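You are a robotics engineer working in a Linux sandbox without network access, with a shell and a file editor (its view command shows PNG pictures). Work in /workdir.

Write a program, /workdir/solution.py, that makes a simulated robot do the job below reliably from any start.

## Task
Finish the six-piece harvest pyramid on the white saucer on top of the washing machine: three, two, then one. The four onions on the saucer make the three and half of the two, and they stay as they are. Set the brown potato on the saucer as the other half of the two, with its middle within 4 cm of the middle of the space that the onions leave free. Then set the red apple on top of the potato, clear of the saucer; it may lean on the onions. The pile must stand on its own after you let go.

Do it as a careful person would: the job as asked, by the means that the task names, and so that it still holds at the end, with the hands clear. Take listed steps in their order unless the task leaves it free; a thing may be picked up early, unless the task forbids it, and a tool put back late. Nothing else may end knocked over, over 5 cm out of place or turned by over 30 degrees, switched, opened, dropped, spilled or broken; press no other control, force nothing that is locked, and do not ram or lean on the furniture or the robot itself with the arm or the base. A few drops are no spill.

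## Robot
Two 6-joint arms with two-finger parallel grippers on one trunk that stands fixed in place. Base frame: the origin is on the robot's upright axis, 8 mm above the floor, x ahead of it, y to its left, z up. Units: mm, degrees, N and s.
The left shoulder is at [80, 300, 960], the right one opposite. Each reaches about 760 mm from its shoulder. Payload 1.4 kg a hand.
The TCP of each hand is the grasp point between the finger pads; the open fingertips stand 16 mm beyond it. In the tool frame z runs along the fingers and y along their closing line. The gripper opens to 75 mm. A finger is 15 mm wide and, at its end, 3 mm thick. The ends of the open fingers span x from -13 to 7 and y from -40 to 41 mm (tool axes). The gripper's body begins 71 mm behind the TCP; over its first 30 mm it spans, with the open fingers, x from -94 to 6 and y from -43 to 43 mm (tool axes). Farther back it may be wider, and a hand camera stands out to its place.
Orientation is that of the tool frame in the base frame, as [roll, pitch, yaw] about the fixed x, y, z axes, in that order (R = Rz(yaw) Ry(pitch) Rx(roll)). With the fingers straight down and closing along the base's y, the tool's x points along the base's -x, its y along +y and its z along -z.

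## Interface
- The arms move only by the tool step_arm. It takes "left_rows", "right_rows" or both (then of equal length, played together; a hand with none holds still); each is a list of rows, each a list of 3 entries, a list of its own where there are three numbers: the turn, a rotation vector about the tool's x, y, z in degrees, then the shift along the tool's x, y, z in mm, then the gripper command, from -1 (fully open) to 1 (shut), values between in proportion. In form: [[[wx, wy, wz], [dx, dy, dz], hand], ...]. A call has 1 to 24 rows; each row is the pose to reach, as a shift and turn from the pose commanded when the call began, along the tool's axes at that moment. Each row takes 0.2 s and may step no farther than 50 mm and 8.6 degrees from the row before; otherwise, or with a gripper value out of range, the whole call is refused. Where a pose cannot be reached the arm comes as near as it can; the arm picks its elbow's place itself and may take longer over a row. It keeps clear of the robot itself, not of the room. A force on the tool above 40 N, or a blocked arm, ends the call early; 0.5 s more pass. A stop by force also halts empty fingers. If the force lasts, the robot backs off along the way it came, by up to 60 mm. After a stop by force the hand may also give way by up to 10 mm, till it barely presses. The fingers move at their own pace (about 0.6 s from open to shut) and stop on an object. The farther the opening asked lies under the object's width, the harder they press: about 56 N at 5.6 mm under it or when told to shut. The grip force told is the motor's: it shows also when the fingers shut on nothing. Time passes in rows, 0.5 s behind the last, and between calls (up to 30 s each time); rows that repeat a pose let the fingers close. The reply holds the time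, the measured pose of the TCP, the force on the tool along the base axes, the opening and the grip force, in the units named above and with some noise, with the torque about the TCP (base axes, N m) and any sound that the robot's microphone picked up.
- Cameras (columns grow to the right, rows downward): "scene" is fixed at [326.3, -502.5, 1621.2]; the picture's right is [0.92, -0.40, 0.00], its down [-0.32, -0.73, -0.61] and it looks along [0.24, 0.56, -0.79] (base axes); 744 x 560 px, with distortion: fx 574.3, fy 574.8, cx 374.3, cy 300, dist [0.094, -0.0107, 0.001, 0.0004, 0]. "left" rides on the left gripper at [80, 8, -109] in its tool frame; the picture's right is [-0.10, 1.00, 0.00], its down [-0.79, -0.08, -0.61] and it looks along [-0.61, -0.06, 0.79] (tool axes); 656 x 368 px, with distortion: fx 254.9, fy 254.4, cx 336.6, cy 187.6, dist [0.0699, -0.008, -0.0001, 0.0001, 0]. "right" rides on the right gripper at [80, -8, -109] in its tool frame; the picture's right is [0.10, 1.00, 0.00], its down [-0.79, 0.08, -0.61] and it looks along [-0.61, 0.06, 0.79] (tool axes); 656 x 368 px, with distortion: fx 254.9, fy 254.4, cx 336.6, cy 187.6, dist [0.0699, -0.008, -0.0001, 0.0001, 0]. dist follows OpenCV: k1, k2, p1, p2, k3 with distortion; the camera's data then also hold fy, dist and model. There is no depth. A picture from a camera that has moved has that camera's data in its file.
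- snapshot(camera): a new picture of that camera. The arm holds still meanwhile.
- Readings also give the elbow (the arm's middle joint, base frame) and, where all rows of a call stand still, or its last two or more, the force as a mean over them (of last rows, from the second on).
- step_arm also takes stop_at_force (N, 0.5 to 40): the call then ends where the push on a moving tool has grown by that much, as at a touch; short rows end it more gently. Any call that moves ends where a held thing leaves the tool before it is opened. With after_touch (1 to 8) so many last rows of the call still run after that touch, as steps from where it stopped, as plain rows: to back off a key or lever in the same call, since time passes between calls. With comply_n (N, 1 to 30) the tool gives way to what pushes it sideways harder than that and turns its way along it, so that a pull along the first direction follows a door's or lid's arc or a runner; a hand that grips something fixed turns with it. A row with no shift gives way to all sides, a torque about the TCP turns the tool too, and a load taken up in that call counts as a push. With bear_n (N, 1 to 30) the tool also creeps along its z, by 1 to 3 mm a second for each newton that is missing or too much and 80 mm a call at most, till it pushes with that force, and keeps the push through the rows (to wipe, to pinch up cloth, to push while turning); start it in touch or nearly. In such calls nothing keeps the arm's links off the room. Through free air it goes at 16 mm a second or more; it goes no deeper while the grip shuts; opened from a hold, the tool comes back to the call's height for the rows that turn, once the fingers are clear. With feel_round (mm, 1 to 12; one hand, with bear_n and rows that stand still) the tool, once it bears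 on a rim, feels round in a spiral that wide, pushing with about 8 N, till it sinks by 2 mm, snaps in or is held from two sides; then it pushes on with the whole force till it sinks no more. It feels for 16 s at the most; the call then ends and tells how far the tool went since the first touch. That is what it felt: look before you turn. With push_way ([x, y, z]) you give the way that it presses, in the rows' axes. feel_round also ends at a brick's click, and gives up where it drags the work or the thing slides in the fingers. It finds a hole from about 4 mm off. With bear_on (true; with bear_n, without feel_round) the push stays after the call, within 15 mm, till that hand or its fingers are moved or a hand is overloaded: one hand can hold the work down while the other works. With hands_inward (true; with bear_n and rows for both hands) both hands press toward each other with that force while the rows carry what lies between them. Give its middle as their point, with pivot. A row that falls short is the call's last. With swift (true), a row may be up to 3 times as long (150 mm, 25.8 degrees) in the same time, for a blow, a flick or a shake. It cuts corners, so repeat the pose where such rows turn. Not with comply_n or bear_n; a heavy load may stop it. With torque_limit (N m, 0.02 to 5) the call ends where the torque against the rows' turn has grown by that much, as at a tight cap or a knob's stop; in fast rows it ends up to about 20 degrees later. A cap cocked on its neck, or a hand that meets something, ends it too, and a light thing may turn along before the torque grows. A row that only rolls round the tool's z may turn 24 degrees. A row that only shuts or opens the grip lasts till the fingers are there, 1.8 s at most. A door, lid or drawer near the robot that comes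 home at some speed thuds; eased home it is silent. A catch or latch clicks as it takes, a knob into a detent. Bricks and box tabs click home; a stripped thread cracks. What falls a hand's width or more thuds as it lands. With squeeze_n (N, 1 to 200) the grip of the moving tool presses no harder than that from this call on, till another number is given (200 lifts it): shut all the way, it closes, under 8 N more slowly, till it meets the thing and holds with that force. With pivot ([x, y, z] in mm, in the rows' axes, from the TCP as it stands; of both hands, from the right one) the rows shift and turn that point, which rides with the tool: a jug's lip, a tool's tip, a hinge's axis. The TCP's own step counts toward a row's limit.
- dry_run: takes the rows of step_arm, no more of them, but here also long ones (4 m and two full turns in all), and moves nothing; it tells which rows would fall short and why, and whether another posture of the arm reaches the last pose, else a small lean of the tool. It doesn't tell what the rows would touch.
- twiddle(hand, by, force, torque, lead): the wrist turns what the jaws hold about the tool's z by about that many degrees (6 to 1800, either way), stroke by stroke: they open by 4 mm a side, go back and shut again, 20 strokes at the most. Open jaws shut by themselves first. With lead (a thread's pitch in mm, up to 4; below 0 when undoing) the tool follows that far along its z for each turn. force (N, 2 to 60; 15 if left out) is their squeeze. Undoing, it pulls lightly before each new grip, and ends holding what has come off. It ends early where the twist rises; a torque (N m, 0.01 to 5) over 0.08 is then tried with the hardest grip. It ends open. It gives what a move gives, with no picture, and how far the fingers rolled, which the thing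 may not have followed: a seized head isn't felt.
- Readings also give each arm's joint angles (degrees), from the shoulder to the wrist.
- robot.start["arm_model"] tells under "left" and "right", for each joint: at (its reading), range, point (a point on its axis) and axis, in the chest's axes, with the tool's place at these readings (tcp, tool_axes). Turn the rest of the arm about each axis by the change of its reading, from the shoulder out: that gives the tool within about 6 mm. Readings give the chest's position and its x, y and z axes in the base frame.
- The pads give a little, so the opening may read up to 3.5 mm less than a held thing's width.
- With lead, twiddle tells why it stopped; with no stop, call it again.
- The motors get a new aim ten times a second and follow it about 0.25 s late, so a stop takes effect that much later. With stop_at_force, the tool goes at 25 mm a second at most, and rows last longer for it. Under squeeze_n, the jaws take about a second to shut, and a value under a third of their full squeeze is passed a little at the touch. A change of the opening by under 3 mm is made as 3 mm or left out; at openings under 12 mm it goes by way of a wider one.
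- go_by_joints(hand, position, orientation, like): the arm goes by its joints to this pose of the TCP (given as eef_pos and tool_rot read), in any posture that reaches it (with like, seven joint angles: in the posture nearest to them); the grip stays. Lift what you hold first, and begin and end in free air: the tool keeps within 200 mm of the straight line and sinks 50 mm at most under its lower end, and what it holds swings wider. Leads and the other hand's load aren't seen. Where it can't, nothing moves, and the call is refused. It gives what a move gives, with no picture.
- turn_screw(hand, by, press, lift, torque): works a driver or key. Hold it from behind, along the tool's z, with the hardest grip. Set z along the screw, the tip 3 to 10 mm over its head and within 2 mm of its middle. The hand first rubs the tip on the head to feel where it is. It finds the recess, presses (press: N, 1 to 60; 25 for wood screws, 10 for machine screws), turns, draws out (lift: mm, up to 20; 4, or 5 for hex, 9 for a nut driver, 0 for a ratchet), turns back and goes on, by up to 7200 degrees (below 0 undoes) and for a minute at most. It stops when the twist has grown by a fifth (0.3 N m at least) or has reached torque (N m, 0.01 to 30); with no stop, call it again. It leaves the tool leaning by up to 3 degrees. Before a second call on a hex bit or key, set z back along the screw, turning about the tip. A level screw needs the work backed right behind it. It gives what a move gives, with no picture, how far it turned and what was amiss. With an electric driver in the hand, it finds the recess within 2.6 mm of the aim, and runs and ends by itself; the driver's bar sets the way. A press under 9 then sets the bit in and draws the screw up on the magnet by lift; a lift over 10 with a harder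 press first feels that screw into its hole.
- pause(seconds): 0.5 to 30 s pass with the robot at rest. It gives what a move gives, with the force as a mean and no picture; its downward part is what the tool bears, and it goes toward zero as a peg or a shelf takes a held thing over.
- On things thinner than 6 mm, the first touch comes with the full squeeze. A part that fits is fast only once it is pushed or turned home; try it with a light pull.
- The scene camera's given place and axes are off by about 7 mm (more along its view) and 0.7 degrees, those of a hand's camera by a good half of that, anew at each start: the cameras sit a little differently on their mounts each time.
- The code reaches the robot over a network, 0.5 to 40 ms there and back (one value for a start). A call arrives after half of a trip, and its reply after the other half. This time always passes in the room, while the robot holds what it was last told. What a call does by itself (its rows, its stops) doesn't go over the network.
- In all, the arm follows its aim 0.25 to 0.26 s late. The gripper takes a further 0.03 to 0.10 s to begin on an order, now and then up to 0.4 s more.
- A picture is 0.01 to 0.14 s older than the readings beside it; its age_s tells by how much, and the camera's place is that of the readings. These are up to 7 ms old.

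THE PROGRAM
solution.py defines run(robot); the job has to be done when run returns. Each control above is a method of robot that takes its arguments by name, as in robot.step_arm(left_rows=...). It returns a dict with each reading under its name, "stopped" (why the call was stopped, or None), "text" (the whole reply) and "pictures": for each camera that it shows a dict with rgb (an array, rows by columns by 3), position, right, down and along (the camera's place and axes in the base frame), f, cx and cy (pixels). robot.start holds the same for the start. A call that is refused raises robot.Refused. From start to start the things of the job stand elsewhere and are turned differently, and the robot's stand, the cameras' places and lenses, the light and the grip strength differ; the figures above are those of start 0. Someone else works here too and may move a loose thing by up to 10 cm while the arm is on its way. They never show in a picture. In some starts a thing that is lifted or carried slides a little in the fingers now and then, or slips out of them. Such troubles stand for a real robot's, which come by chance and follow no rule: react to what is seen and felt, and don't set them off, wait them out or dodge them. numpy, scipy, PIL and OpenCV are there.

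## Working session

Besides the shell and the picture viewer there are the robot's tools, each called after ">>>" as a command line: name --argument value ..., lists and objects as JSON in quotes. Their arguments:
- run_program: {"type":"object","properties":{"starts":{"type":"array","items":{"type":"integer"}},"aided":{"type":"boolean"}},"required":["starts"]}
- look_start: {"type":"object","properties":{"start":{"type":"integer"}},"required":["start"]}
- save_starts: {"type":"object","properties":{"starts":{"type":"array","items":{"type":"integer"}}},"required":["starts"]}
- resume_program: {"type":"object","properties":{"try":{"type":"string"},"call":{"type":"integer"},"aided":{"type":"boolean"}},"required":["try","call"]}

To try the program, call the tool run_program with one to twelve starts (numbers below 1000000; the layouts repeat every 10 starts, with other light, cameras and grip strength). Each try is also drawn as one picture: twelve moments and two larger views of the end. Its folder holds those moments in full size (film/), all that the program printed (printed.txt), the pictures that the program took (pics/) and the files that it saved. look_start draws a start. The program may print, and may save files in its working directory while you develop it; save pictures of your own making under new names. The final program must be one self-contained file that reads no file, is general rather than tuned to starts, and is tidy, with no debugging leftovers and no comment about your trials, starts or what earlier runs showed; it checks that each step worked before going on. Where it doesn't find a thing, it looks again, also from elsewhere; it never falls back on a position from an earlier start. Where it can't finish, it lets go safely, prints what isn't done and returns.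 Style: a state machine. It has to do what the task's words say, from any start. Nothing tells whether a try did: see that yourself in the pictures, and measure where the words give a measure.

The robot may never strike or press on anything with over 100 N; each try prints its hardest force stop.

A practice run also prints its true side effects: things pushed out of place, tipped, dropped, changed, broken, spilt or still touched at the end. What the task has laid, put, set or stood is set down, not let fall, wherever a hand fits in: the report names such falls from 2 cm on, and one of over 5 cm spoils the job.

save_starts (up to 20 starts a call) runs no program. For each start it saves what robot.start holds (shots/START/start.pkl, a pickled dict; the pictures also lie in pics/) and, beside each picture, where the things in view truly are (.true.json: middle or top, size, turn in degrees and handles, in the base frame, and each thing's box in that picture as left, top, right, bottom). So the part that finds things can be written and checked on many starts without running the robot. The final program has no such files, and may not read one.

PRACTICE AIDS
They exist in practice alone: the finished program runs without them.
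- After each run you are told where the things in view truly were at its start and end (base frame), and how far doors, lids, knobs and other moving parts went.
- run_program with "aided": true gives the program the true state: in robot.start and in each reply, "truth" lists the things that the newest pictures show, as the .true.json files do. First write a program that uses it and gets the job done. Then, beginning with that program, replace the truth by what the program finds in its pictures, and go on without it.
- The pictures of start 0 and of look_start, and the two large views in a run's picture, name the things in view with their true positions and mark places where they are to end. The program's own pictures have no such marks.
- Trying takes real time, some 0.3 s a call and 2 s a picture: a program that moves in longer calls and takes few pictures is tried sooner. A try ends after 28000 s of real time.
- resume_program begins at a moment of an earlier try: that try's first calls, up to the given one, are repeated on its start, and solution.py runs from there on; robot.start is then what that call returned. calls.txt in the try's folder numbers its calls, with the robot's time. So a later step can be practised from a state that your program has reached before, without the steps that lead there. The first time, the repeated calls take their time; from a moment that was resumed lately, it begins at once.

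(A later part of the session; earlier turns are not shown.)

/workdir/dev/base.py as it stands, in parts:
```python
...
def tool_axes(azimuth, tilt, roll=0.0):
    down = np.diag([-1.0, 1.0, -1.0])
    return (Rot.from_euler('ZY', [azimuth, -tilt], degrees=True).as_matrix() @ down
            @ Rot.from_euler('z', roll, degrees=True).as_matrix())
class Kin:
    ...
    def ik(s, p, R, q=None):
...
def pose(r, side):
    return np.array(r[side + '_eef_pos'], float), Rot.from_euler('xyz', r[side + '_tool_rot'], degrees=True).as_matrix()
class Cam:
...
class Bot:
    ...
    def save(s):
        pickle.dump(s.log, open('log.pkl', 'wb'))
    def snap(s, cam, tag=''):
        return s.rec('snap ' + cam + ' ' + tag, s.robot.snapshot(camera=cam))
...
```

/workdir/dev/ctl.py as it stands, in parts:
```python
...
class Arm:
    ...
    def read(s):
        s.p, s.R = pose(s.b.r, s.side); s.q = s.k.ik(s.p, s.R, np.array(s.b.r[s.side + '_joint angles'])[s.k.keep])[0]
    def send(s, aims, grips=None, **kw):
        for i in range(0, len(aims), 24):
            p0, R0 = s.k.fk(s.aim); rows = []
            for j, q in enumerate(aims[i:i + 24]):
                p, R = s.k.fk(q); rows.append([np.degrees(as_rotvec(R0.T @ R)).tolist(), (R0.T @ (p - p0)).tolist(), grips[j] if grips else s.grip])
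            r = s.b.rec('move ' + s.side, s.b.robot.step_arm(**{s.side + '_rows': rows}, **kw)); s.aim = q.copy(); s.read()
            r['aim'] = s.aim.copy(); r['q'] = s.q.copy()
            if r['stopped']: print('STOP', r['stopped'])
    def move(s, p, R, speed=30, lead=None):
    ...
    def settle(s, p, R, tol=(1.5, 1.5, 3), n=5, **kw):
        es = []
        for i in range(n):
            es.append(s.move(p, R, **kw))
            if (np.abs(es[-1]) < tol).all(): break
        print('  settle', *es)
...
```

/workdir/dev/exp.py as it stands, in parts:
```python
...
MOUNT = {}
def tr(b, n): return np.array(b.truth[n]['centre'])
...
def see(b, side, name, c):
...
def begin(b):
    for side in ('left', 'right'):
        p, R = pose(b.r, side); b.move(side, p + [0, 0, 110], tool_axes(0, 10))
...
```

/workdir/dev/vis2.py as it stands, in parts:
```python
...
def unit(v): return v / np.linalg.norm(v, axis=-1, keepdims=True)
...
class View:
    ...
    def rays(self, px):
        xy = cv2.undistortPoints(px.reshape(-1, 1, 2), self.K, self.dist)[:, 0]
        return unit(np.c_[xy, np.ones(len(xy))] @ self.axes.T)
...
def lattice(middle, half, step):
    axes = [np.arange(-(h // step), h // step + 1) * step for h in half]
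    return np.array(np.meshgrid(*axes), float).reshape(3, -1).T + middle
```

```bash
cd /workdir; grep -h -E 'TRIAL|UNRE|STOP' runs/008*/out.txt; grep -h lower runs/008*/out.txt | head -8
```

```text
TRIAL 0 0 [-2.6  1.  54. ] t1/0 > [-2.6  1.  54. ] t0/0 > [-2.6  1.  54. ] t0/0
TRIAL 5 29 [ 0.6  3.6 54. ] t1/0 > [ 0.6  3.6 54. ] t0/0 > [ 0.6  3.6 54. ] t0/0
TRIAL 5 119 [-5.7  2.9 54. ] t1/1 > [-4.   1.5 54. ] t0/0 > [-4.   1.5 54. ] t0/0
TRIAL 5 209 [-6.8 -1.9 54. ] t1/0 > [-6.8 -1.9 54. ] t0/0 > [-6.8 -1.9 54. ] t0/0
TRIAL 5 299 [ 2.4 -5.5 54. ] t1/0 > [ 1.5 -5.9 54. ] t0/0 > [ 1.5 -5.9 54. ] t0/0
TRIAL 7 29 [ 6.1  6.  54. ] t1/0 > [ 6.5  5.1 54. ] t0/0 > [ 6.5  5.1 54. ] t0/0
UNREACH 15.400645545515507
UNREACH 15.400645545501249
UNREACH 15.40064554551553
TRIAL 7 101 [ 6.5  5.1 54. ] t0/0 > [ 6.5  5.1 54. ] t0/0 > [ 6.5  5.1 54. ] t0/0
TRIAL 0 0 [-5.4 -0.2 54. ] t2/0 > [-5.8  0.7 54. ] t0/0 > [-5.8  0.7 54. ] t0/0
TRIAL 5 108 [-5.5  7.4 54. ] t0/0 > [-4.6  7.8 54. ] t0/0 > [-4.6  7.8 54. ] t0/0
TRIAL 5 198 [-8.   0.8 54. ] t0/0 > [-8.   0.8 54. ] t0/0 > [-8.   0.8 54. ] t0/0
TRIAL 5 288 [-0.2 -4.5 54. ] t1/0 > [-0.2 -4.5 54. ] t0/0 > [-0.2 -4.5 54. ] t0/0
TRIAL 5 18 [ 2.7  1.2 54. ] t0/0 > [ 2.7  1.2 54. ] t0/0 > [ 2.7  1.2 54. ] t0/0
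TRIAL 7 108 [-6.8  7.9 54. ] t0/0 > [-6.8  7.9 54. ] t0/0 > [-6.8  7.9 54. ] t0/0
TRIAL 7 180 [-9.8 -0.  54. ] t1/1 > [-8.5 -0.5 54. ] t0/0 > [-8.5 -0.5 54. ] t0/0
TRIAL 7 252 [-4.8 -6.5 54. ] t0/0 > [-5.7 -6.9 54. ] t0/0 > [-5.7 -6.9 54. ] t0/0
TRIAL 7 324 [ 3.5 -2.8 54. ] t0/0 > [ 3.5 -2.8 54. ] t0/0 > [ 3.5 -2.8 54. ] t0/0
TRIAL 7 36 [ 1.1  4.9 54. ] t1/0 > [ 1.1  4.9 54. ] t0/0 > [ 1.1  4.9 54. ] t0/0
TRIAL 9 108 [-4.9 11.  54. ] t1/0 > [-6.4 16.9 53. ] t12/0 > [-6.4 16.9 53. ] t12/0
TRIAL 9 168 [-12.9   1.9  56. ] t13/0 > [-9.9 -2.2 54. ] t0/0 > [-9.9 -2.2 54. ] t0/0
TRIAL 9 228 [-11.1  -7.1  54. ] t0/0 > [-11.1  -7.1  54. ] t0/0 > [-11.1  -7.1  54. ] t0/0
TRIAL 9 288 [-0.3 -6.7 54. ] t1/1 > [-0.3 -6.7 54. ] t0/0 > [-0.3 -6.7 54. ] t0/0
TRIAL 9 348 [ 6.1 -3.9 54. ] t0/0 > [ 6.1 -3.9 54. ] t0/0 > [ 6.1 -3.9 54. ] t0/0
TRIAL 9 48 [ 5.8  9.1 54. ] t0/0 > [ 6.9 14.  54. ] t9/0 > [ 6.9 14.  54. ] t9/0
TRIAL 12 108 [-6.2 11.5 54. ] t1/0 > [-8.6 17.  53. ] t12/0 > [-8.6 17.  53. ] t12/0
TRIAL 12 168 [-12.9   2.1  55. ] t11/0 > [-10.1  -4.3  54. ] t0/0 > [-10.1  -4.3  54. ] t0/0
TRIAL 12 228 [-9.5 -8.4 54. ] t0/0 > [-12.3 -17.2  53. ] t17/0 > [-12.3 -17.2  53. ] t17/0
UNREACH 9.458346266928507
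UNREACH 5.646667168730763
UNREACH 5.646667168723591
TRIAL 12 288 [-11.5 -10.9  54. ] t4/0 > [-185.9 -254.4 -769. ] t48/0 > [ -74.7 -554.5 -842. ] t90/0
TRIAL 0 0 [-2.2  0.1 54. ] t1/0 > [-3.6  0.6 54. ] t0/0 > [-3.6  0.6 54. ] t0/0
TRIAL 5 208 [-5.6 -4.7 54. ] t1/0 > [-4.7 -4.3 54. ] t0/0 > [-4.7 -4.3 54. ] t0/0
TRIAL 5 298 [ 0.3 -3.1 54. ] t0/0 > [-0.1 -2.2 54. ] t0/0 > [-0.1 -2.2 54. ] t0/0
TRIAL 5 28 [ 4.3  5.2 54. ] t0/0 > [ 4.3  5.2 54. ] t0/0 > [ 4.3  5.2 54. ] t0/0
TRIAL 5 118 [-6.1  3.9 54. ] t0/0 > [-6.1  3.9 54. ] t0/0 > [-6.1  3.9 54. ] t0/0
TRIAL 7 208 [-10.6  -5.8  54. ] t0/0 > [-11.5  -6.2  54. ] t0/0 > [-11.5  -6.2  54. ] t0/0
TRIAL 7 280 [-0.6 -3.6 54. ] t0/0 > [-1.5 -4.  54. ] t0/0 > [-1.5 -4.  54. ] t0/0
TRIAL 7 352 [ 4.1  0.7 54. ] t1/0 > [ 3.7  1.6 54. ] t0/0 > [ 3.7  1.6 54. ] t0/0
TRIAL 7 64 [-1.5  5.9 54. ] t0/0 > [-1.5  5.9 54. ] t0/0 > [-1.5  5.9 54. ] t0/0
TRIAL 7 136 [-7.   3.4 54. ] t1/0 > [-7.   3.4 54. ] t0/0 > [-7.   3.4 54. ] t0/0
TRIAL 9 208 [-10.6  -5.8  54. ] t1/1 > [-10.6  -5.8  54. ] t0/0 > [-10.6  -5.8  54. ] t0/0
TRIAL 9 268 [-4.  -8.3 54. ] t1/0 > [-5.3 -7.8 54. ] t0/0 > [-5.3 -7.8 54. ] t0/0
TRIAL 9 328 [ 4.  -1.5 54. ] t1/0 > [ 4.  -1.5 54. ] t0/0 > [ 4.  -1.5 54. ] t0/0
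TRIAL 9 28 [ 5.2  5.6 54. ] t0/0 > [ 4.8  6.5 54. ] t0/0 > [ 4.8  6.5 54. ] t0/0
TRIAL 9 88 [-0.9  9.4 57. ] t1/0 > [-0.   9.8 54. ] t0/0 > [-0.   9.8 54. ] t0/0
TRIAL 9 148 [-11.9   4.6  54. ] t1/1 > [-11.   5.  54.] t0/0 > [-11.   5.  54.] t0/0
TRIAL 12 208 [-11.5  -6.2  64. ] t2/0 > [-13.9 -10.6  53. ] t9/0 > [-16.6 -11.8  53. ] t15/0
STOP stopped in row 1 (right hand): the held thing left the tool; the commanded pose is now the measured one
UNREACH 113.96203359237302
  lower [-4.4 -1.9 -6.2  1.1 -3.1 -0.9  0.6 -0.8  0. ]
  lower [-4.2 -6.1  0.4 -1.1  0.3 -0.6]
  lower [-6.3 -3.1 -1.8  0.2 -0.8  0.6 -0.6]
  lower [-9.3 -0.2 -1.7 -1.7  0.9 -0.8 -0.1 -0.2]
  lower [ 0.  -1.7 -0.7 -1.6 -0.3  0.7 -1.8 -4.7 -3.1 -2.2  0.4  0.   0.  -0.2]
  lower [-0.3 -2.  -1.8 -0.6 -2.1 -1.1 -1.9 -1.2 -3.1  0.1 -0.4  0.1  0.1]
  lower [-12.3 -11.6 -20.4 -30.5 -46.5 -34.1  -0.1   2.6   0.    0. ]
  lower [ 4.3 -0.7 -2.3 -2.1  0.9 -4.  -3.4 -2.6 -1.  -0.5  0.  -0.2]
```

```bash
cd /workdir
cat > dev/a8.py <<'E'
import sys; sys.path.insert(0,'dev')
from base import *
exec(open('dev/vis.py').read()); exec(open('dev/vis2.py').read())
np.set_printoptions(precision=1,suppress=True,linewidth=200)
ims=[]
for run in sys.argv[1:]:
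  log=pickle.load(open(run+'/log.pkl','rb')); last=log[0][1]
  for tag,r in log:
    if 't' in r: last=r
    for n,p in r['pictures'].items():
        if n=='scene': continue
        c=Cam(p); v=View(c); tcp,Rt=pose(last,n)
        g=cv2.cvtColor(c.rgb,cv2.COLOR_RGB2GRAY); g=cv2.normalize(g,None,0,255,cv2.NORM_MINMAX)
        L=cv2.createLineSegmentDetector().detect(g)[0][:,0].astype(float); ln=np.hypot(L[:,0]-L[:,2],L[:,1]-L[:,3]); L=L[ln>25]; ln=ln[ln>25]
        N=unit(np.cross(v.rays(L[:,:2].copy()),v.rays(L[:,2:].copy())))
        a=np.arctan2(tcp[1]-(300 if n=='left' else -300),tcp[0]-60); fw=np.array([np.cos(a),np.sin(a),0]); lf=np.array([-np.sin(a),np.cos(a),0])
        G=lattice([3.5,0,0],(5,5,0),.125); U=unit(np.array([0,0,1])-np.radians(G[:,:1])*fw+np.radians(G[:,1:2])*lf)
        sg=np.radians(.25)+.4/ln
        sc=(np.exp(-.5*((U@N.T)/sg)**2)*ln).sum(1); i=sc.argmax(); far=np.linalg.norm(G-G[i],axis=1)>2
        print(n,tcp,np.array(last[n+'_joint angles'])[[1,3,4,6]],'pitch,roll',G[i,:2],round(sc[i]),round(sc[far].max()))
        im=c.rgb.copy()
        for l,e in zip(L.astype(int),abs(N@U[i])/sg):
            if e<1.5: cv2.line(im,l[:2],l[2:],(0,255,0))
        ims.append(cv2.resize(im[::-1,::-1],(492,276),interpolation=cv2.INTER_AREA))
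sel=[ims[i] for i in (2,4,7,11,13,16)]
cv2.imwrite('pics/a.png',np.vstack([np.hstack(sel[i:i+3]) for i in range(0,6,3)])[...,::-1])
E
python3 dev/a8.py runs/002_start0 runs/004_start3
```

```text
right [ 397.9 -303.5  884.5] [26.8 93.3 59.7 -0.3] pitch,roll [1.1 1.9] 1030 672
left [399.2 300.5 884.9] [26.7 93.2 59.5 -0.3] pitch,roll [5. 5.] 2091 1824
left [ 557.7  103.7 1056.3] [30.6 57.  47.5  0.1] pitch,roll [ 3.9 -1.2] 1042 601
left [ 574.1   98.3 1002.3] [24.4 85.  15.5  0.1] pitch,roll [ 3.9 -1.4] 938 594
left [561.7 103.4 979.5] [ 18.5 106.1  -9.6   0. ] pitch,roll [ 3.9 -1.4] 835 532
left [604.1  86.  980.2] [32.6 77.6 14.7 -0.1] pitch,roll [ 3.6 -1.5] 724 538
left [604.2  86.8 972.5] [ 32.9  79.3  13.6 -24. ] pitch,roll [ 4. -1.] 749 539
left [603.7  86.5 979.1] [32.2 79.1 13.8 23.7] pitch,roll [ 4.  -1.2] 932 724
left [ 400.2  301.1 1021.3] [ -2.9 100.4  52.4  -0.1] pitch,roll [7.1 3.5] 2008 1988
left [ 400.2  301.1 1021.3] [ -2.9 100.4  52.4  -0.1] pitch,roll [7.2 3.2] 1828 1770
left [ 400.2  301.1 1021.3] [ -2.9 100.4  52.4  -0.1] pitch,roll [7.  3.6] 2006 1838
right [ 564.9  -16.8 1058.4] [51.5 20.  63.4 -0.3] pitch,roll [-0.1  5. ] 2075 1888
right [ 578.4   -8.2 1002. ] [35.  68.6 21.5 -0.1] pitch,roll [-0.6  4.9] 1964 1875
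right [569.7 -14.  979. ] [28.  92.5 -5.4  0.1] pitch,roll [-1.   4.6] 1839 1748
right [609.5   9.1 970.8] [45.6 57.6 22.4 -0.1] pitch,roll [-0.4  4.6] 1892 1751
right [609.2   8.6 979.9] [44.1 59.4 21.3 24. ] pitch,roll [ 1.9 -1.4] 1189 987
right [609.5   9.1 981.7] [ 44.1  59.2  21.4 -23.9] pitch,roll [-0.8  4.9] 1777 1741
right [ 398.6 -299.9 1018.3] [ -3.  101.1  52.   -0.2] pitch,roll [1.1 0.1] 907 572
right [ 398.5 -299.9 1018.3] [ -3.  101.1  52.    0.1] pitch,roll [1.2 0.2] 844 572
right [ 398.6 -299.9 1018.3] [ -3.  101.1  52.    0.1] pitch,roll [1.4 0.5] 972 492
right [ 396.2 -301.9  884.2] [26.7 93.5 59.9 -0.3] pitch,roll [-1.1  1.5] 862 703
left [393.6 296.8 892.1] [26.4 92.2 62.2 -0.3] pitch,roll [-1.1  5. ] 1576 1235
left [502.1 195.4 978.4] [ 48.   35.7  87.4 -33.3] pitch,roll [0.  0.2] 294 273
left [492.2 190.7 916.2] [ 41.4  61.7  68.4 -32.5] pitch,roll [ 8.5 -0.6] 253 226
left [513.3 188.6 875. ] [ 48.   59.6  64.  -32.9] pitch,roll [ 7.8 -0.5] 237 179
left [511.8 188.1 874.7] [ 48.   59.7  64.1 -32.8] pitch,roll [8.5 3.1] 258 231
left [507.4 189.  927.1] [ 48.1  47.6  76.9 -32.8] pitch,roll [-1.5  1.4] 327 288
left [497.8  64.6 935.1] [ 35.7  70.4  56.1 -84.4] pitch,roll [-1.5  1.1] 578 535
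left [503.7  60.1 904.6] [ 35.5  79.   44.7 -84.2] pitch,roll [-1.5  2. ] 388 331
left [498.6  59.9 907.3] [ 39.5  69.4  56.  -85.3] pitch,roll [-1.5  3. ] 506 475
right [ 492.4 -179.6  973. ] [16.2 91.9 36.5 -0.1] pitch,roll [ 6. -1.] 776 732
right [ 508.4 -175.4  920.7] [22.3 95.5 27.6 -0.3] pitch,roll [ 5.8 -0.8] 733 656
right [ 539.5 -166.6  895.3] [29.9 90.7 23.7 -0.2] pitch,roll [ 5.5 -0.9] 548 458
right [ 539.1 -165.2  895.1] [29.9 90.7 23.6  0.1] pitch,roll [ 5.2 -0.5] 525 437
right [ 525.2 -169.1  933.7] [27.7 83.6 36.6  0.1] pitch,roll [ 7.1 -2.1] 706 588
right [477.8  62.2 983.3] [44.2 46.8 53.7 -0.2] pitch,roll [0.5 0.6] 1253 1130
right [487.8  71.3 968.2] [42.3 55.4 43.  -0.1] pitch,roll [0. 1.] 1630 1516
right [437.9  29.2 949.2] [40.3 57.8 57.5 -0.3] pitch,roll [0.6 1.2] 1314 1108
```

View /workdir/pics/a.png

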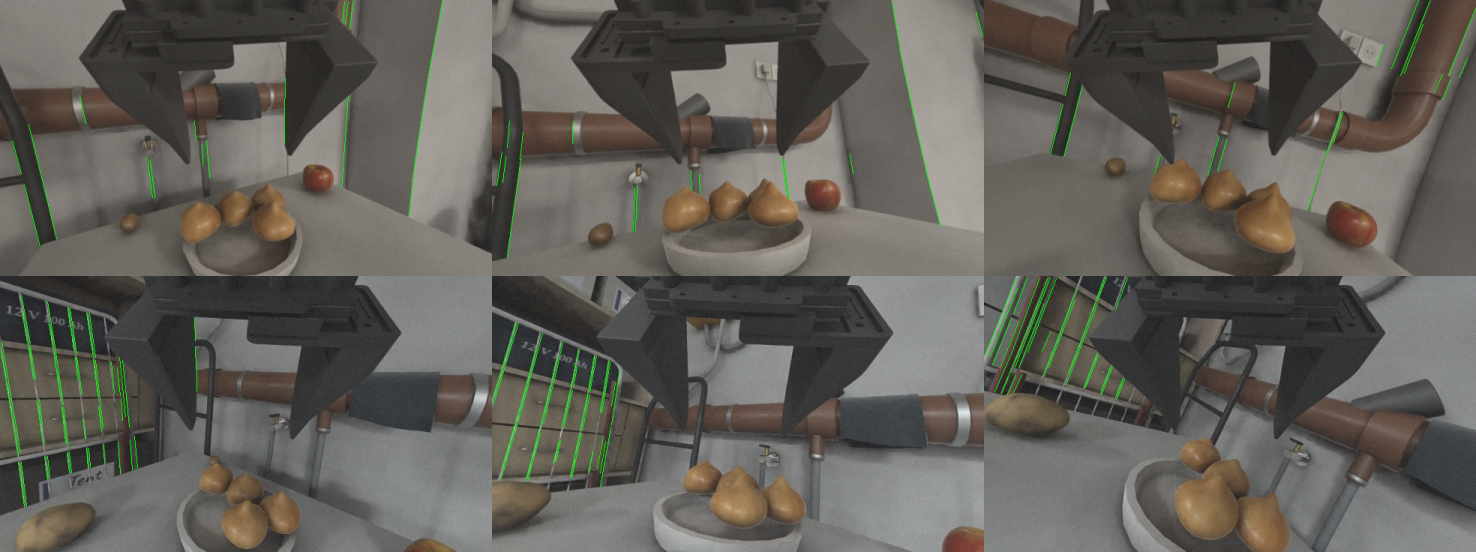

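```bash
cd /workdir
cat > dev/a9.py <<'E'
import sys; sys.path.insert(0,'dev')
from base import *
np.set_printoptions(precision=2,suppress=True,linewidth=200)
for run in sys.argv[1:]:
    L=[r for t,r in pickle.load(open(run+'/log.pkl','rb')) if 'aim' in r][:-25]
    Q=np.array([r['q'] for r in L]); A=np.array([r['aim'] for r in L])
    z=np.array([[t['centre'][2] for n in('apple','potato') for t in r['truth'] if t['name']==n][:2] for r in L]); free=(z[:,0]-z[:,1]>57)[1:]
    d=np.diff(Q,axis=0); lead=(A-Q)[1:]
    for j in range(6):
        u=lead[free&(d[:,j]>.2),j]; w=lead[free&(d[:,j]<-.2),j]; s=lead[free&(abs(d[:,j])<.1),j]
        if len(u) and len(w): print(j+1,'play',round((np.median(u)-np.median(w))/2,2),'sd',np.array([u.std(),w.std()]),'stuck',np.percentile(s,[2,98])-(np.median(u)+np.median(w))/2,end=' | ')
    print()
E
python3 dev/a9.py runs/008_start9 runs/008_start29
cat > dev/e5.py <<'E'
def run(robot):
    import sys; sys.stdout = open('out.txt', 'w'); b = Bot(robot)
    try:
        begin(b); a = Arm(b, 'right'); top = b.truth['apple']['foot_top_z'][0]
        for tilt in (75, 65):
            R = tool_axes(23, tilt); a.settle([640, -55, top + 110], R)
            a.settle([640, -55, top + (90 if tilt > 70 else 65)], R)
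            for i in range(16):
                z = a.p[2]; a.send([a.aim + a.k.ik(a.p + [0, 0, -4], a.R, a.q)[0] - a.q])
                print('L', tilt, round(a.p[2] - top, 1), round((a.p + a.R @ [80, -8, -109])[2] - top, 1), b.r['right_contact_force'][2])
            print('cam', see(b, 'right', 'apple', tr(b, 'apple')), MOUNT); b.snap('scene')
            a.move([640, -55, top + 130], R)
    finally:
        b.save(); sys.stdout.flush()
E
cat dev/base.py dev/vis.py dev/vis2.py dev/exp.py dev/ctl.py dev/e5.py > solution.py
```

```text
1 play 0.18 sd [0.14 0.17] stuck [-0.35  0.41] | 2 play 1.0 sd [0.3  0.39] stuck [-0.78  1.34] | 3 play 0.33 sd [0.53 0.69] stuck [-1.34  1.27] | 4 play 0.38 sd [0.52 0.49] stuck [-0.93  1.19] | 5 play 0.1 sd [0.18 0.17] stuck [-0.39  0.55] | 6 play 0.15 sd [0.09 0.11] stuck [-0.34  0.38] | 
1 play 0.17 sd [0.16 0.2 ] stuck [-0.28  0.42] | 2 play 0.96 sd [0.26 0.32] stuck [-0.83  1.22] | 3 play 0.5 sd [0.41 0.63] stuck [-1.02  0.94] | 4 play 0.37 sd [0.57 0.42] stuck [-1.01  0.39] | 5 play 0.11 sd [0.19 0.19] stuck [-0.48  0.69] | 6 play 0.16 sd [0.13 0.13] stuck [-0.29  0.41] | 
```

>>> run_program --starts '[8]' --aided true

```text
start 8: the program ran to its end; ended at 39 s after 49 calls; force stops 0; side effects: none; picture: runs/009_start8/film.png
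truly, at the start (base frame, mm): potato middle [756.0, 345.0, 868.0], turned -10.0 degrees; pot saucer middle [736.0, 99.0, 859.0], turned 6.0 degrees; apple middle [729.0, -133.0, 876.0], turned 106.0 degrees; detergent drawer middle [436.0, 251.0, 762.0], slid to 0.0 (shut 0.0, open 140.0); washing machine power button middle [424.0, -198.0, 798.0], slid to -0.0 (shut 0.0, open 3.0); washing machine start button middle [424.0, -198.0, 752.0], slid to -0.0 (shut 0.0, open 3.0); washing machine programme dial middle [384.0, 55.0, 773.0], turned to -0.0 degrees (shut 0.0, open 240.0); onion middle [748.0, 162.0, 900.0], turned 6.0 degrees; onion middle [706.0, 62.0, 900.0], turned 6.0 degrees; onion middle [758.0, 102.0, 900.0], turned 6.0 degrees; onion middle [761.0, 41.0, 900.0], turned 6.0 degrees
truly, at the end (base frame, mm): potato middle [756.0, 345.0, 868.0], turned -10.0 degrees; pot saucer middle [736.0, 99.0, 859.0], turned 6.0 degrees; apple middle [729.0, -133.0, 876.0], turned 106.0 degrees; onion middle [706.0, 62.0, 900.0], turned 6.0 degrees; onion middle [761.0, 41.0, 900.0], turned 6.0 degrees; onion middle [758.0, 102.0, 900.0], turned 6.0 degrees; detergent drawer middle [436.0, 251.0, 762.0], slid to 0.0 (shut 0.0, open 140.0); onion middle [748.0, 162.0, 900.0], turned 6.0 degrees; washing machine programme dial middle [384.0, 55.0, 773.0], turned to -0.0 degrees (shut 0.0, open 240.0); walnut middle [847.0, 278.0, 860.0], turned 6.0 degrees
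truly, parts that move: detergent drawer slides from 0 (shut) to 140 (open) mm: 0 at the start, 0 to 0 on the way, 0 at the end; washing machine power button slides from 0 (shut) to 3 (open) mm: -0 at the start, -0 to -0 on the way, -0 at the end; washing machine start button slides from 0 (shut) to 3 (open) mm: -0 at the start, -0 to -0 on the way, -0 at the end; washing machine programme dial turns from 0 (shut) to 240 (open) degrees: -0 at the start, -0 to -0 on the way, -0 at the end
```

```bash
cd /workdir; grep -v settle runs/009*/out.txt | tr '\n' ';'; python3 -c "
import cv2,glob,numpy as np
f=sorted(glob.glob('runs/009*/pics/*scene.png'))[1:]
cv2.imwrite('pics/a.png',np.hstack([cv2.imread(x)[200:,200:700] for x in f]))"
```

```text
t 1.6 left to [397. 300. 995.] err [-0.5  0.1 -5. ] rot [ 0.3  0.8 -0.3] F [0.7, 0.1, -2.1] gap 74.9 stop None;t 3.1 right to [ 398. -302.  994.] err [ 0.3 -0.1 -4.1] rot [ 0.   0.6 -0.1] F [2.9, 0.7, 1.0] gap 74.9 stop None;L 75 83.3 35.3 2.3;L 75 78.8 31.3 2.8;L 75 74.4 26.9 1.8;L 75 73.3 25.1 3.4;L 75 73.8 24.9 3.7;L 75 73.8 24.7 5.6;L 75 73.2 24.1 8.0;L 75 73.1 24.0 10.1;L 75 72.9 23.6 12.6;L 75 72.7 23.4 14.3;L 75 73.0 23.1 15.4;L 75 72.9 22.7 16.3;L 75 72.9 22.5 16.1;L 75 74.0 22.5 18.8;L 75 75.0 22.7 19.0;L 75 75.4 22.2 22.4;calib [ 2.2  1.2 -0.2] 0.59388626;   saw apple [ 721.5 -130.   888.1  106. ] vs truth [-7.5  3.  12.1] 0 0.81 in tool [ 18.2 -98.9  51.9];cam [ 721.5 -130.   888.1] {'right': array([ 2.2,  1.2, -0.2])};L 65 63.7 38.6 1.7;L 65 59.9 35.3 2.4;L 65 56.9 31.8 1.6;L 65 54.2 28.7 1.6;L 65 49.5 24.2 1.3;L 65 45.5 20.2 0.5;L 65 44.6 19.1 4.6;L 65 44.3 18.8 4.9;L 65 44.1 18.6 6.4;L 65 44.1 18.6 8.2;L 65 43.7 18.2 11.1;L 65 43.3 17.8 12.4;L 65 43.8 17.4 13.4;L 65 43.4 17.0 14.3;L 65 43.3 16.9 16.1;L 65 43.6 16.7 18.9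;   saw apple [ 724.1 -130.5  887.8  106. ] vs truth [-4.9  2.5 11.8] 0 0.77 in tool [ -21.3 -102.4   41.2];cam [ 724.1 -130.5  887.8] {'right': array([ 2.2,  1.2, -0.2])};
```

View /workdir/pics/a.png

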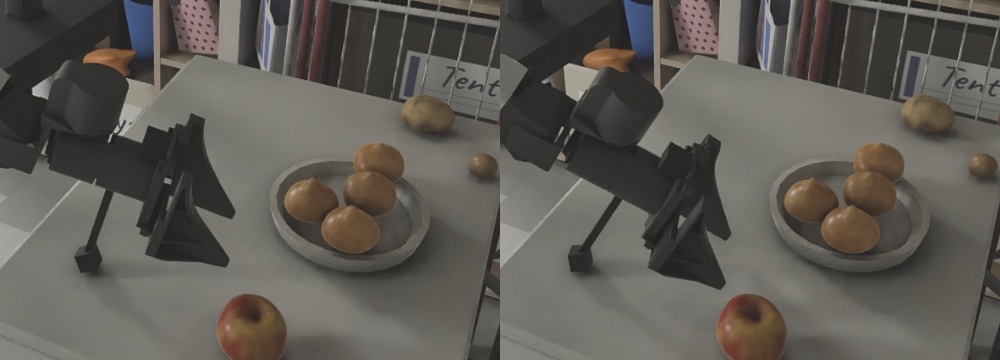

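```bash
cd /workdir && ls . dev runs src && cat dev/base.py dev/ctl.py
```

```text
.:
dev
pics
runs
shots
show_truth.py
solution.py
src
start0
zoom.py

dev:
a1.py
a2.py
a3.py
a4.py
a5.py
a6.py
a7.py
a8.py
a9.py
base.py
col.py
ctl.py
e1.py
e2.py
e3.py
e4.py
e5.py
exp.py
plot.py
sheet.py
vis.py
vis2.py

runs:
002_start0
003_start3
004_start3
005_start5
006_start19
006_start9
007_start19
007_start29
007_start9
008_start19
008_start29
008_start9
009_start8

src:
import numpy as np, cv2, pickle, time
from scipy.spatial.transform import Rotation as Rot
from scipy.optimize import least_squares

def rotvec(v):
    return cv2.Rodrigues(np.asarray(v, float))[0]
def as_rotvec(R):
    return Rot.from_matrix(R).as_rotvec()
def tool_axes(azimuth, tilt, roll=0.0):
    down = np.diag([-1.0, 1.0, -1.0])
    return (Rot.from_euler('ZY', [azimuth, -tilt], degrees=True).as_matrix() @ down
            @ Rot.from_euler('z', roll, degrees=True).as_matrix())
class Kin:
    def __init__(s, start, side):
        m = start['arm_model'][side]
        keep = [i for i, r in enumerate(m['range']) if r[1] > r[0]]
        s.keep = keep
        C = np.array(start['chest axes']).T; c = np.array(start['chest position'])
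        s.q0 = np.array(m['at'])[keep]
        s.lim = np.array(m['range'])[keep]
        s.pt = np.array(m['point'])[keep] @ C.T + c
        s.ax = np.array(m['axis'])[keep] @ C.T
        s.tcp = C @ np.array(m['tcp']) + c
        s.R = C @ np.array(m['tool_axes']).T
    def fk(s, q, jac=False):
        R = np.eye(3); t = np.zeros(3); A = []; P = []
        for i in range(6):
            A.append(R @ s.ax[i]); P.append(R @ s.pt[i] + t)
            Ri = rotvec(s.ax[i] * np.radians(q[i] - s.q0[i]))
            t = t + R @ (s.pt[i] - Ri @ s.pt[i]); R = R @ Ri
        p = R @ s.tcp + t
        if jac:
            A = np.array(A); P = np.array(P)
            return p, R @ s.R, np.vstack([np.cross(A, p - P).T, A.T]), P
        return p, R @ s.R
    def ik(s, p, R, q=None):
        q = s.q0.copy() if q is None else np.array(q, float)
        for _ in range(60):
            pp, RR, J, _ = s.fk(q, True)
            e = np.r_[p - pp, 200 * as_rotvec(R @ RR.T)]
            if np.linalg.norm(e) < 0.2: break
            J[3:] *= 200
            dq = np.degrees(np.linalg.solve(J.T @ J + 25 * np.eye(6), J.T @ e))
            dq *= min(1, 20 / np.abs(dq).max())
            q = np.clip(q + dq, s.lim[:, 0], s.lim[:, 1]); q[2] = max(q[2], 15)
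        return q, np.linalg.norm(e)
def pose(r, side):
    return np.array(r[side + '_eef_pos'], float), Rot.from_euler('xyz', r[side + '_tool_rot'], degrees=True).as_matrix()
class Cam:
    def __init__(s, d):
        s.rgb = d.get('rgb'); s.p = np.array(d['position'], float)
        s.R = np.array([d['right'], d['down'], d['along']], float).T
        s.K = np.array([[d['f'], 0, d['cx']], [0, d.get('fy', d['f']), d['cy']], [0, 0, 1.]])
        s.dist = np.array(d.get('dist', np.zeros(5)), float)
    def project(s, P):
        X = (np.atleast_2d(P) - s.p) @ s.R
        return cv2.projectPoints(X, np.zeros(3), np.zeros(3), s.K, s.dist)[0][:, 0]
    def rays(s, uv):
        n = cv2.undistortPoints(np.asarray(uv, float).reshape(-1, 1, 2), s.K, s.dist)[:, 0]
        d = np.c_[n, np.ones(len(n))] @ s.R.T
        return d / np.linalg.norm(d, axis=1, keepdims=True)
class Bot:
    def __init__(s, robot):
        s.robot = robot; s.r = robot.start; s.log = [('start', robot.start)]; s.grip = {'left': -1., 'right': -1.}
        s.truth = {}
        s.note(robot.start)
    def note(s, r):
        tr = r.get('truth') or []
        if isinstance(tr, dict): tr = tr.get('things', [])
        on = [t for t in tr if t['name'] == 'onion']
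        for t in tr: s.truth[t['name']] = t
        if len(on) == 4: s.truth['onions'] = on
    def rec(s, tag, r):
        s.r = {**s.r, **r}; s.log.append((tag, r)); s.note(r); return r
    def save(s):
        pickle.dump(s.log, open('log.pkl', 'wb'))
    def snap(s, cam, tag=''):
        return s.rec('snap ' + cam + ' ' + tag, s.robot.snapshot(camera=cam))
    def move(s, side, p, R=None, speed=35, hold=1, **kw):
        p0, R0 = pose(s.r, side)
        R = R0 if R is None else R
        d = R0.T @ (np.array(p) - p0); w = np.degrees(as_rotvec(R0.T @ R))
        n = int(max(1, np.ceil(np.linalg.norm(d) / speed), np.ceil(np.linalg.norm(w) / 7)))
        n = min(n, 24 - hold)
        rows = [[(w * f).tolist(), (d * f).tolist(), s.grip[side]] for f in [(i + 1) / n for i in range(n)] + [1] * hold]
        r = s.rec('move ' + side, s.robot.step_arm(**{side + '_rows': rows}, **kw))
        p1, R1 = pose(r, side)
        print(f"t {r['t']:.1f} {side} to {np.round(p)} err {np.round(p1 - p, 1)} rot {np.round(np.degrees(as_rotvec(R1 @ R.T)), 1)} F {r[side + '_contact_force']} gap {r[side + '_finger_gap']} stop {r['stopped']}")
        return r
    def goto(s, side, p, R, n=2, **kw):
        for i in range(n): r = s.move(side, p, R, **kw)
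        return r
    def hand(s, side, g, n=1, **kw):
        s.grip[side] = g
        r = s.rec('hand ' + side, s.robot.step_arm(**{side + '_rows': [[[0, 0, 0], [0, 0, 0], g]] * n}, **kw))
        print(f"t {r['t']:.1f} {side} hand {g} gap {r[side + '_finger_gap']} f {r[side + '_grasp_force']} pos {r[side + '_eef_pos']} stop {r['stopped']}")
        return r
PLAY = np.array([0.15, 0.65, 0.45, 0.4, 0.2, 0.15])
class Arm:
    def __init__(s, b, side):
        s.b = b; s.side = side; s.k = Kin(b.robot.start, side); s.q = s.k.q0.copy(); s.read()
        s.aim = s.q.copy(); s.way = np.zeros(6); s.grip = -1.
    def read(s):
        s.p, s.R = pose(s.b.r, s.side); s.q = s.k.ik(s.p, s.R, np.array(s.b.r[s.side + '_joint angles'])[s.k.keep])[0]
    def send(s, aims, grips=None, **kw):
        for i in range(0, len(aims), 24):
            p0, R0 = s.k.fk(s.aim); rows = []
            for j, q in enumerate(aims[i:i + 24]):
                p, R = s.k.fk(q); rows.append([np.degrees(as_rotvec(R0.T @ R)).tolist(), (R0.T @ (p - p0)).tolist(), grips[j] if grips else s.grip])
            r = s.b.rec('move ' + s.side, s.b.robot.step_arm(**{s.side + '_rows': rows}, **kw)); s.aim = q.copy(); s.read()
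            r['aim'] = s.aim.copy(); r['q'] = s.q.copy()
            if r['stopped']: print('STOP', r['stopped'])
    def move(s, p, R, speed=30, lead=None):
        lead = s.aim - s.q if lead is None else lead.copy()
        w = as_rotvec(s.R.T @ R); d = np.array(p) - s.p
        n = int(max(1, np.ceil(np.linalg.norm(d) / speed), np.ceil(np.degrees(np.linalg.norm(w)) / 5)))
        q = s.q.copy(); aims = []; mark = q.copy()
        for f in (np.arange(n) + 1) / n:
            q, e = s.k.ik(s.p + f * d, s.R @ rotvec(f * w), q)
            go = np.abs(q - mark) > 0.08; way = np.where(go, np.sign(q - mark), s.way); mark = np.where(go, q, mark)
            lead += PLAY * (way - s.way); s.way = way; aims.append(q + lead)
        if e > 1: print('UNREACH', e)
        s.send(aims)
        return s.p - p
    def settle(s, p, R, tol=(1.5, 1.5, 3), n=5, **kw):
        es = []
        for i in range(n):
            es.append(s.move(p, R, **kw))
            if (np.abs(es[-1]) < tol).all(): break
        print('  settle', *es)
    def hand(s, g, **kw):
        s.grip = g; s.send([s.aim], **kw)
def pick2(b, a, name, R, depth, up=0):
    side = a.side; c = tr(b, name) + [0, 0, 8]
    for d in (90, 40):
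        a.settle(c - R[:, 2] * d, R, n=2); c = see(b, side, name, c)
    a.settle(c - R[:, 2] * 35, R)
    a.settle(c - R[:, 2] * depth + [0, 0, up], R, speed=8); show(b, name)
    a.hand(1, squeeze_n=20); show(b, name)
    a.move(a.p + [0, 0, 60] - R[:, 2] * [15, 15, 0], R, speed=15); show(b, name)
def lower(b, a, R, name, goal, press=9):
    """down from a hover till the arm stalls"""
    lead = None; stall = 0; zs = []
    for i in range(30):
        e = goal - tr(b, name); z = a.p[2]
        if stall: a.send([a.aim + dq])
        else:
            dq = a.k.ik(a.p + [0, 0, -2.5], a.R, a.q)[0] - a.q
            if i == 0: off = a.p - tr(b, name)
            a.move(np.r_[(goal + off)[:2], z - 2.5], R)
        zs.append(a.p[2] - z)
        if z - a.p[2] > 1.2: stall = 0; lead = a.aim - a.q
        else: stall += 2.5
        if stall >= press and lead is not None: break
    print('  lower', np.array(zs))
    return lead
```

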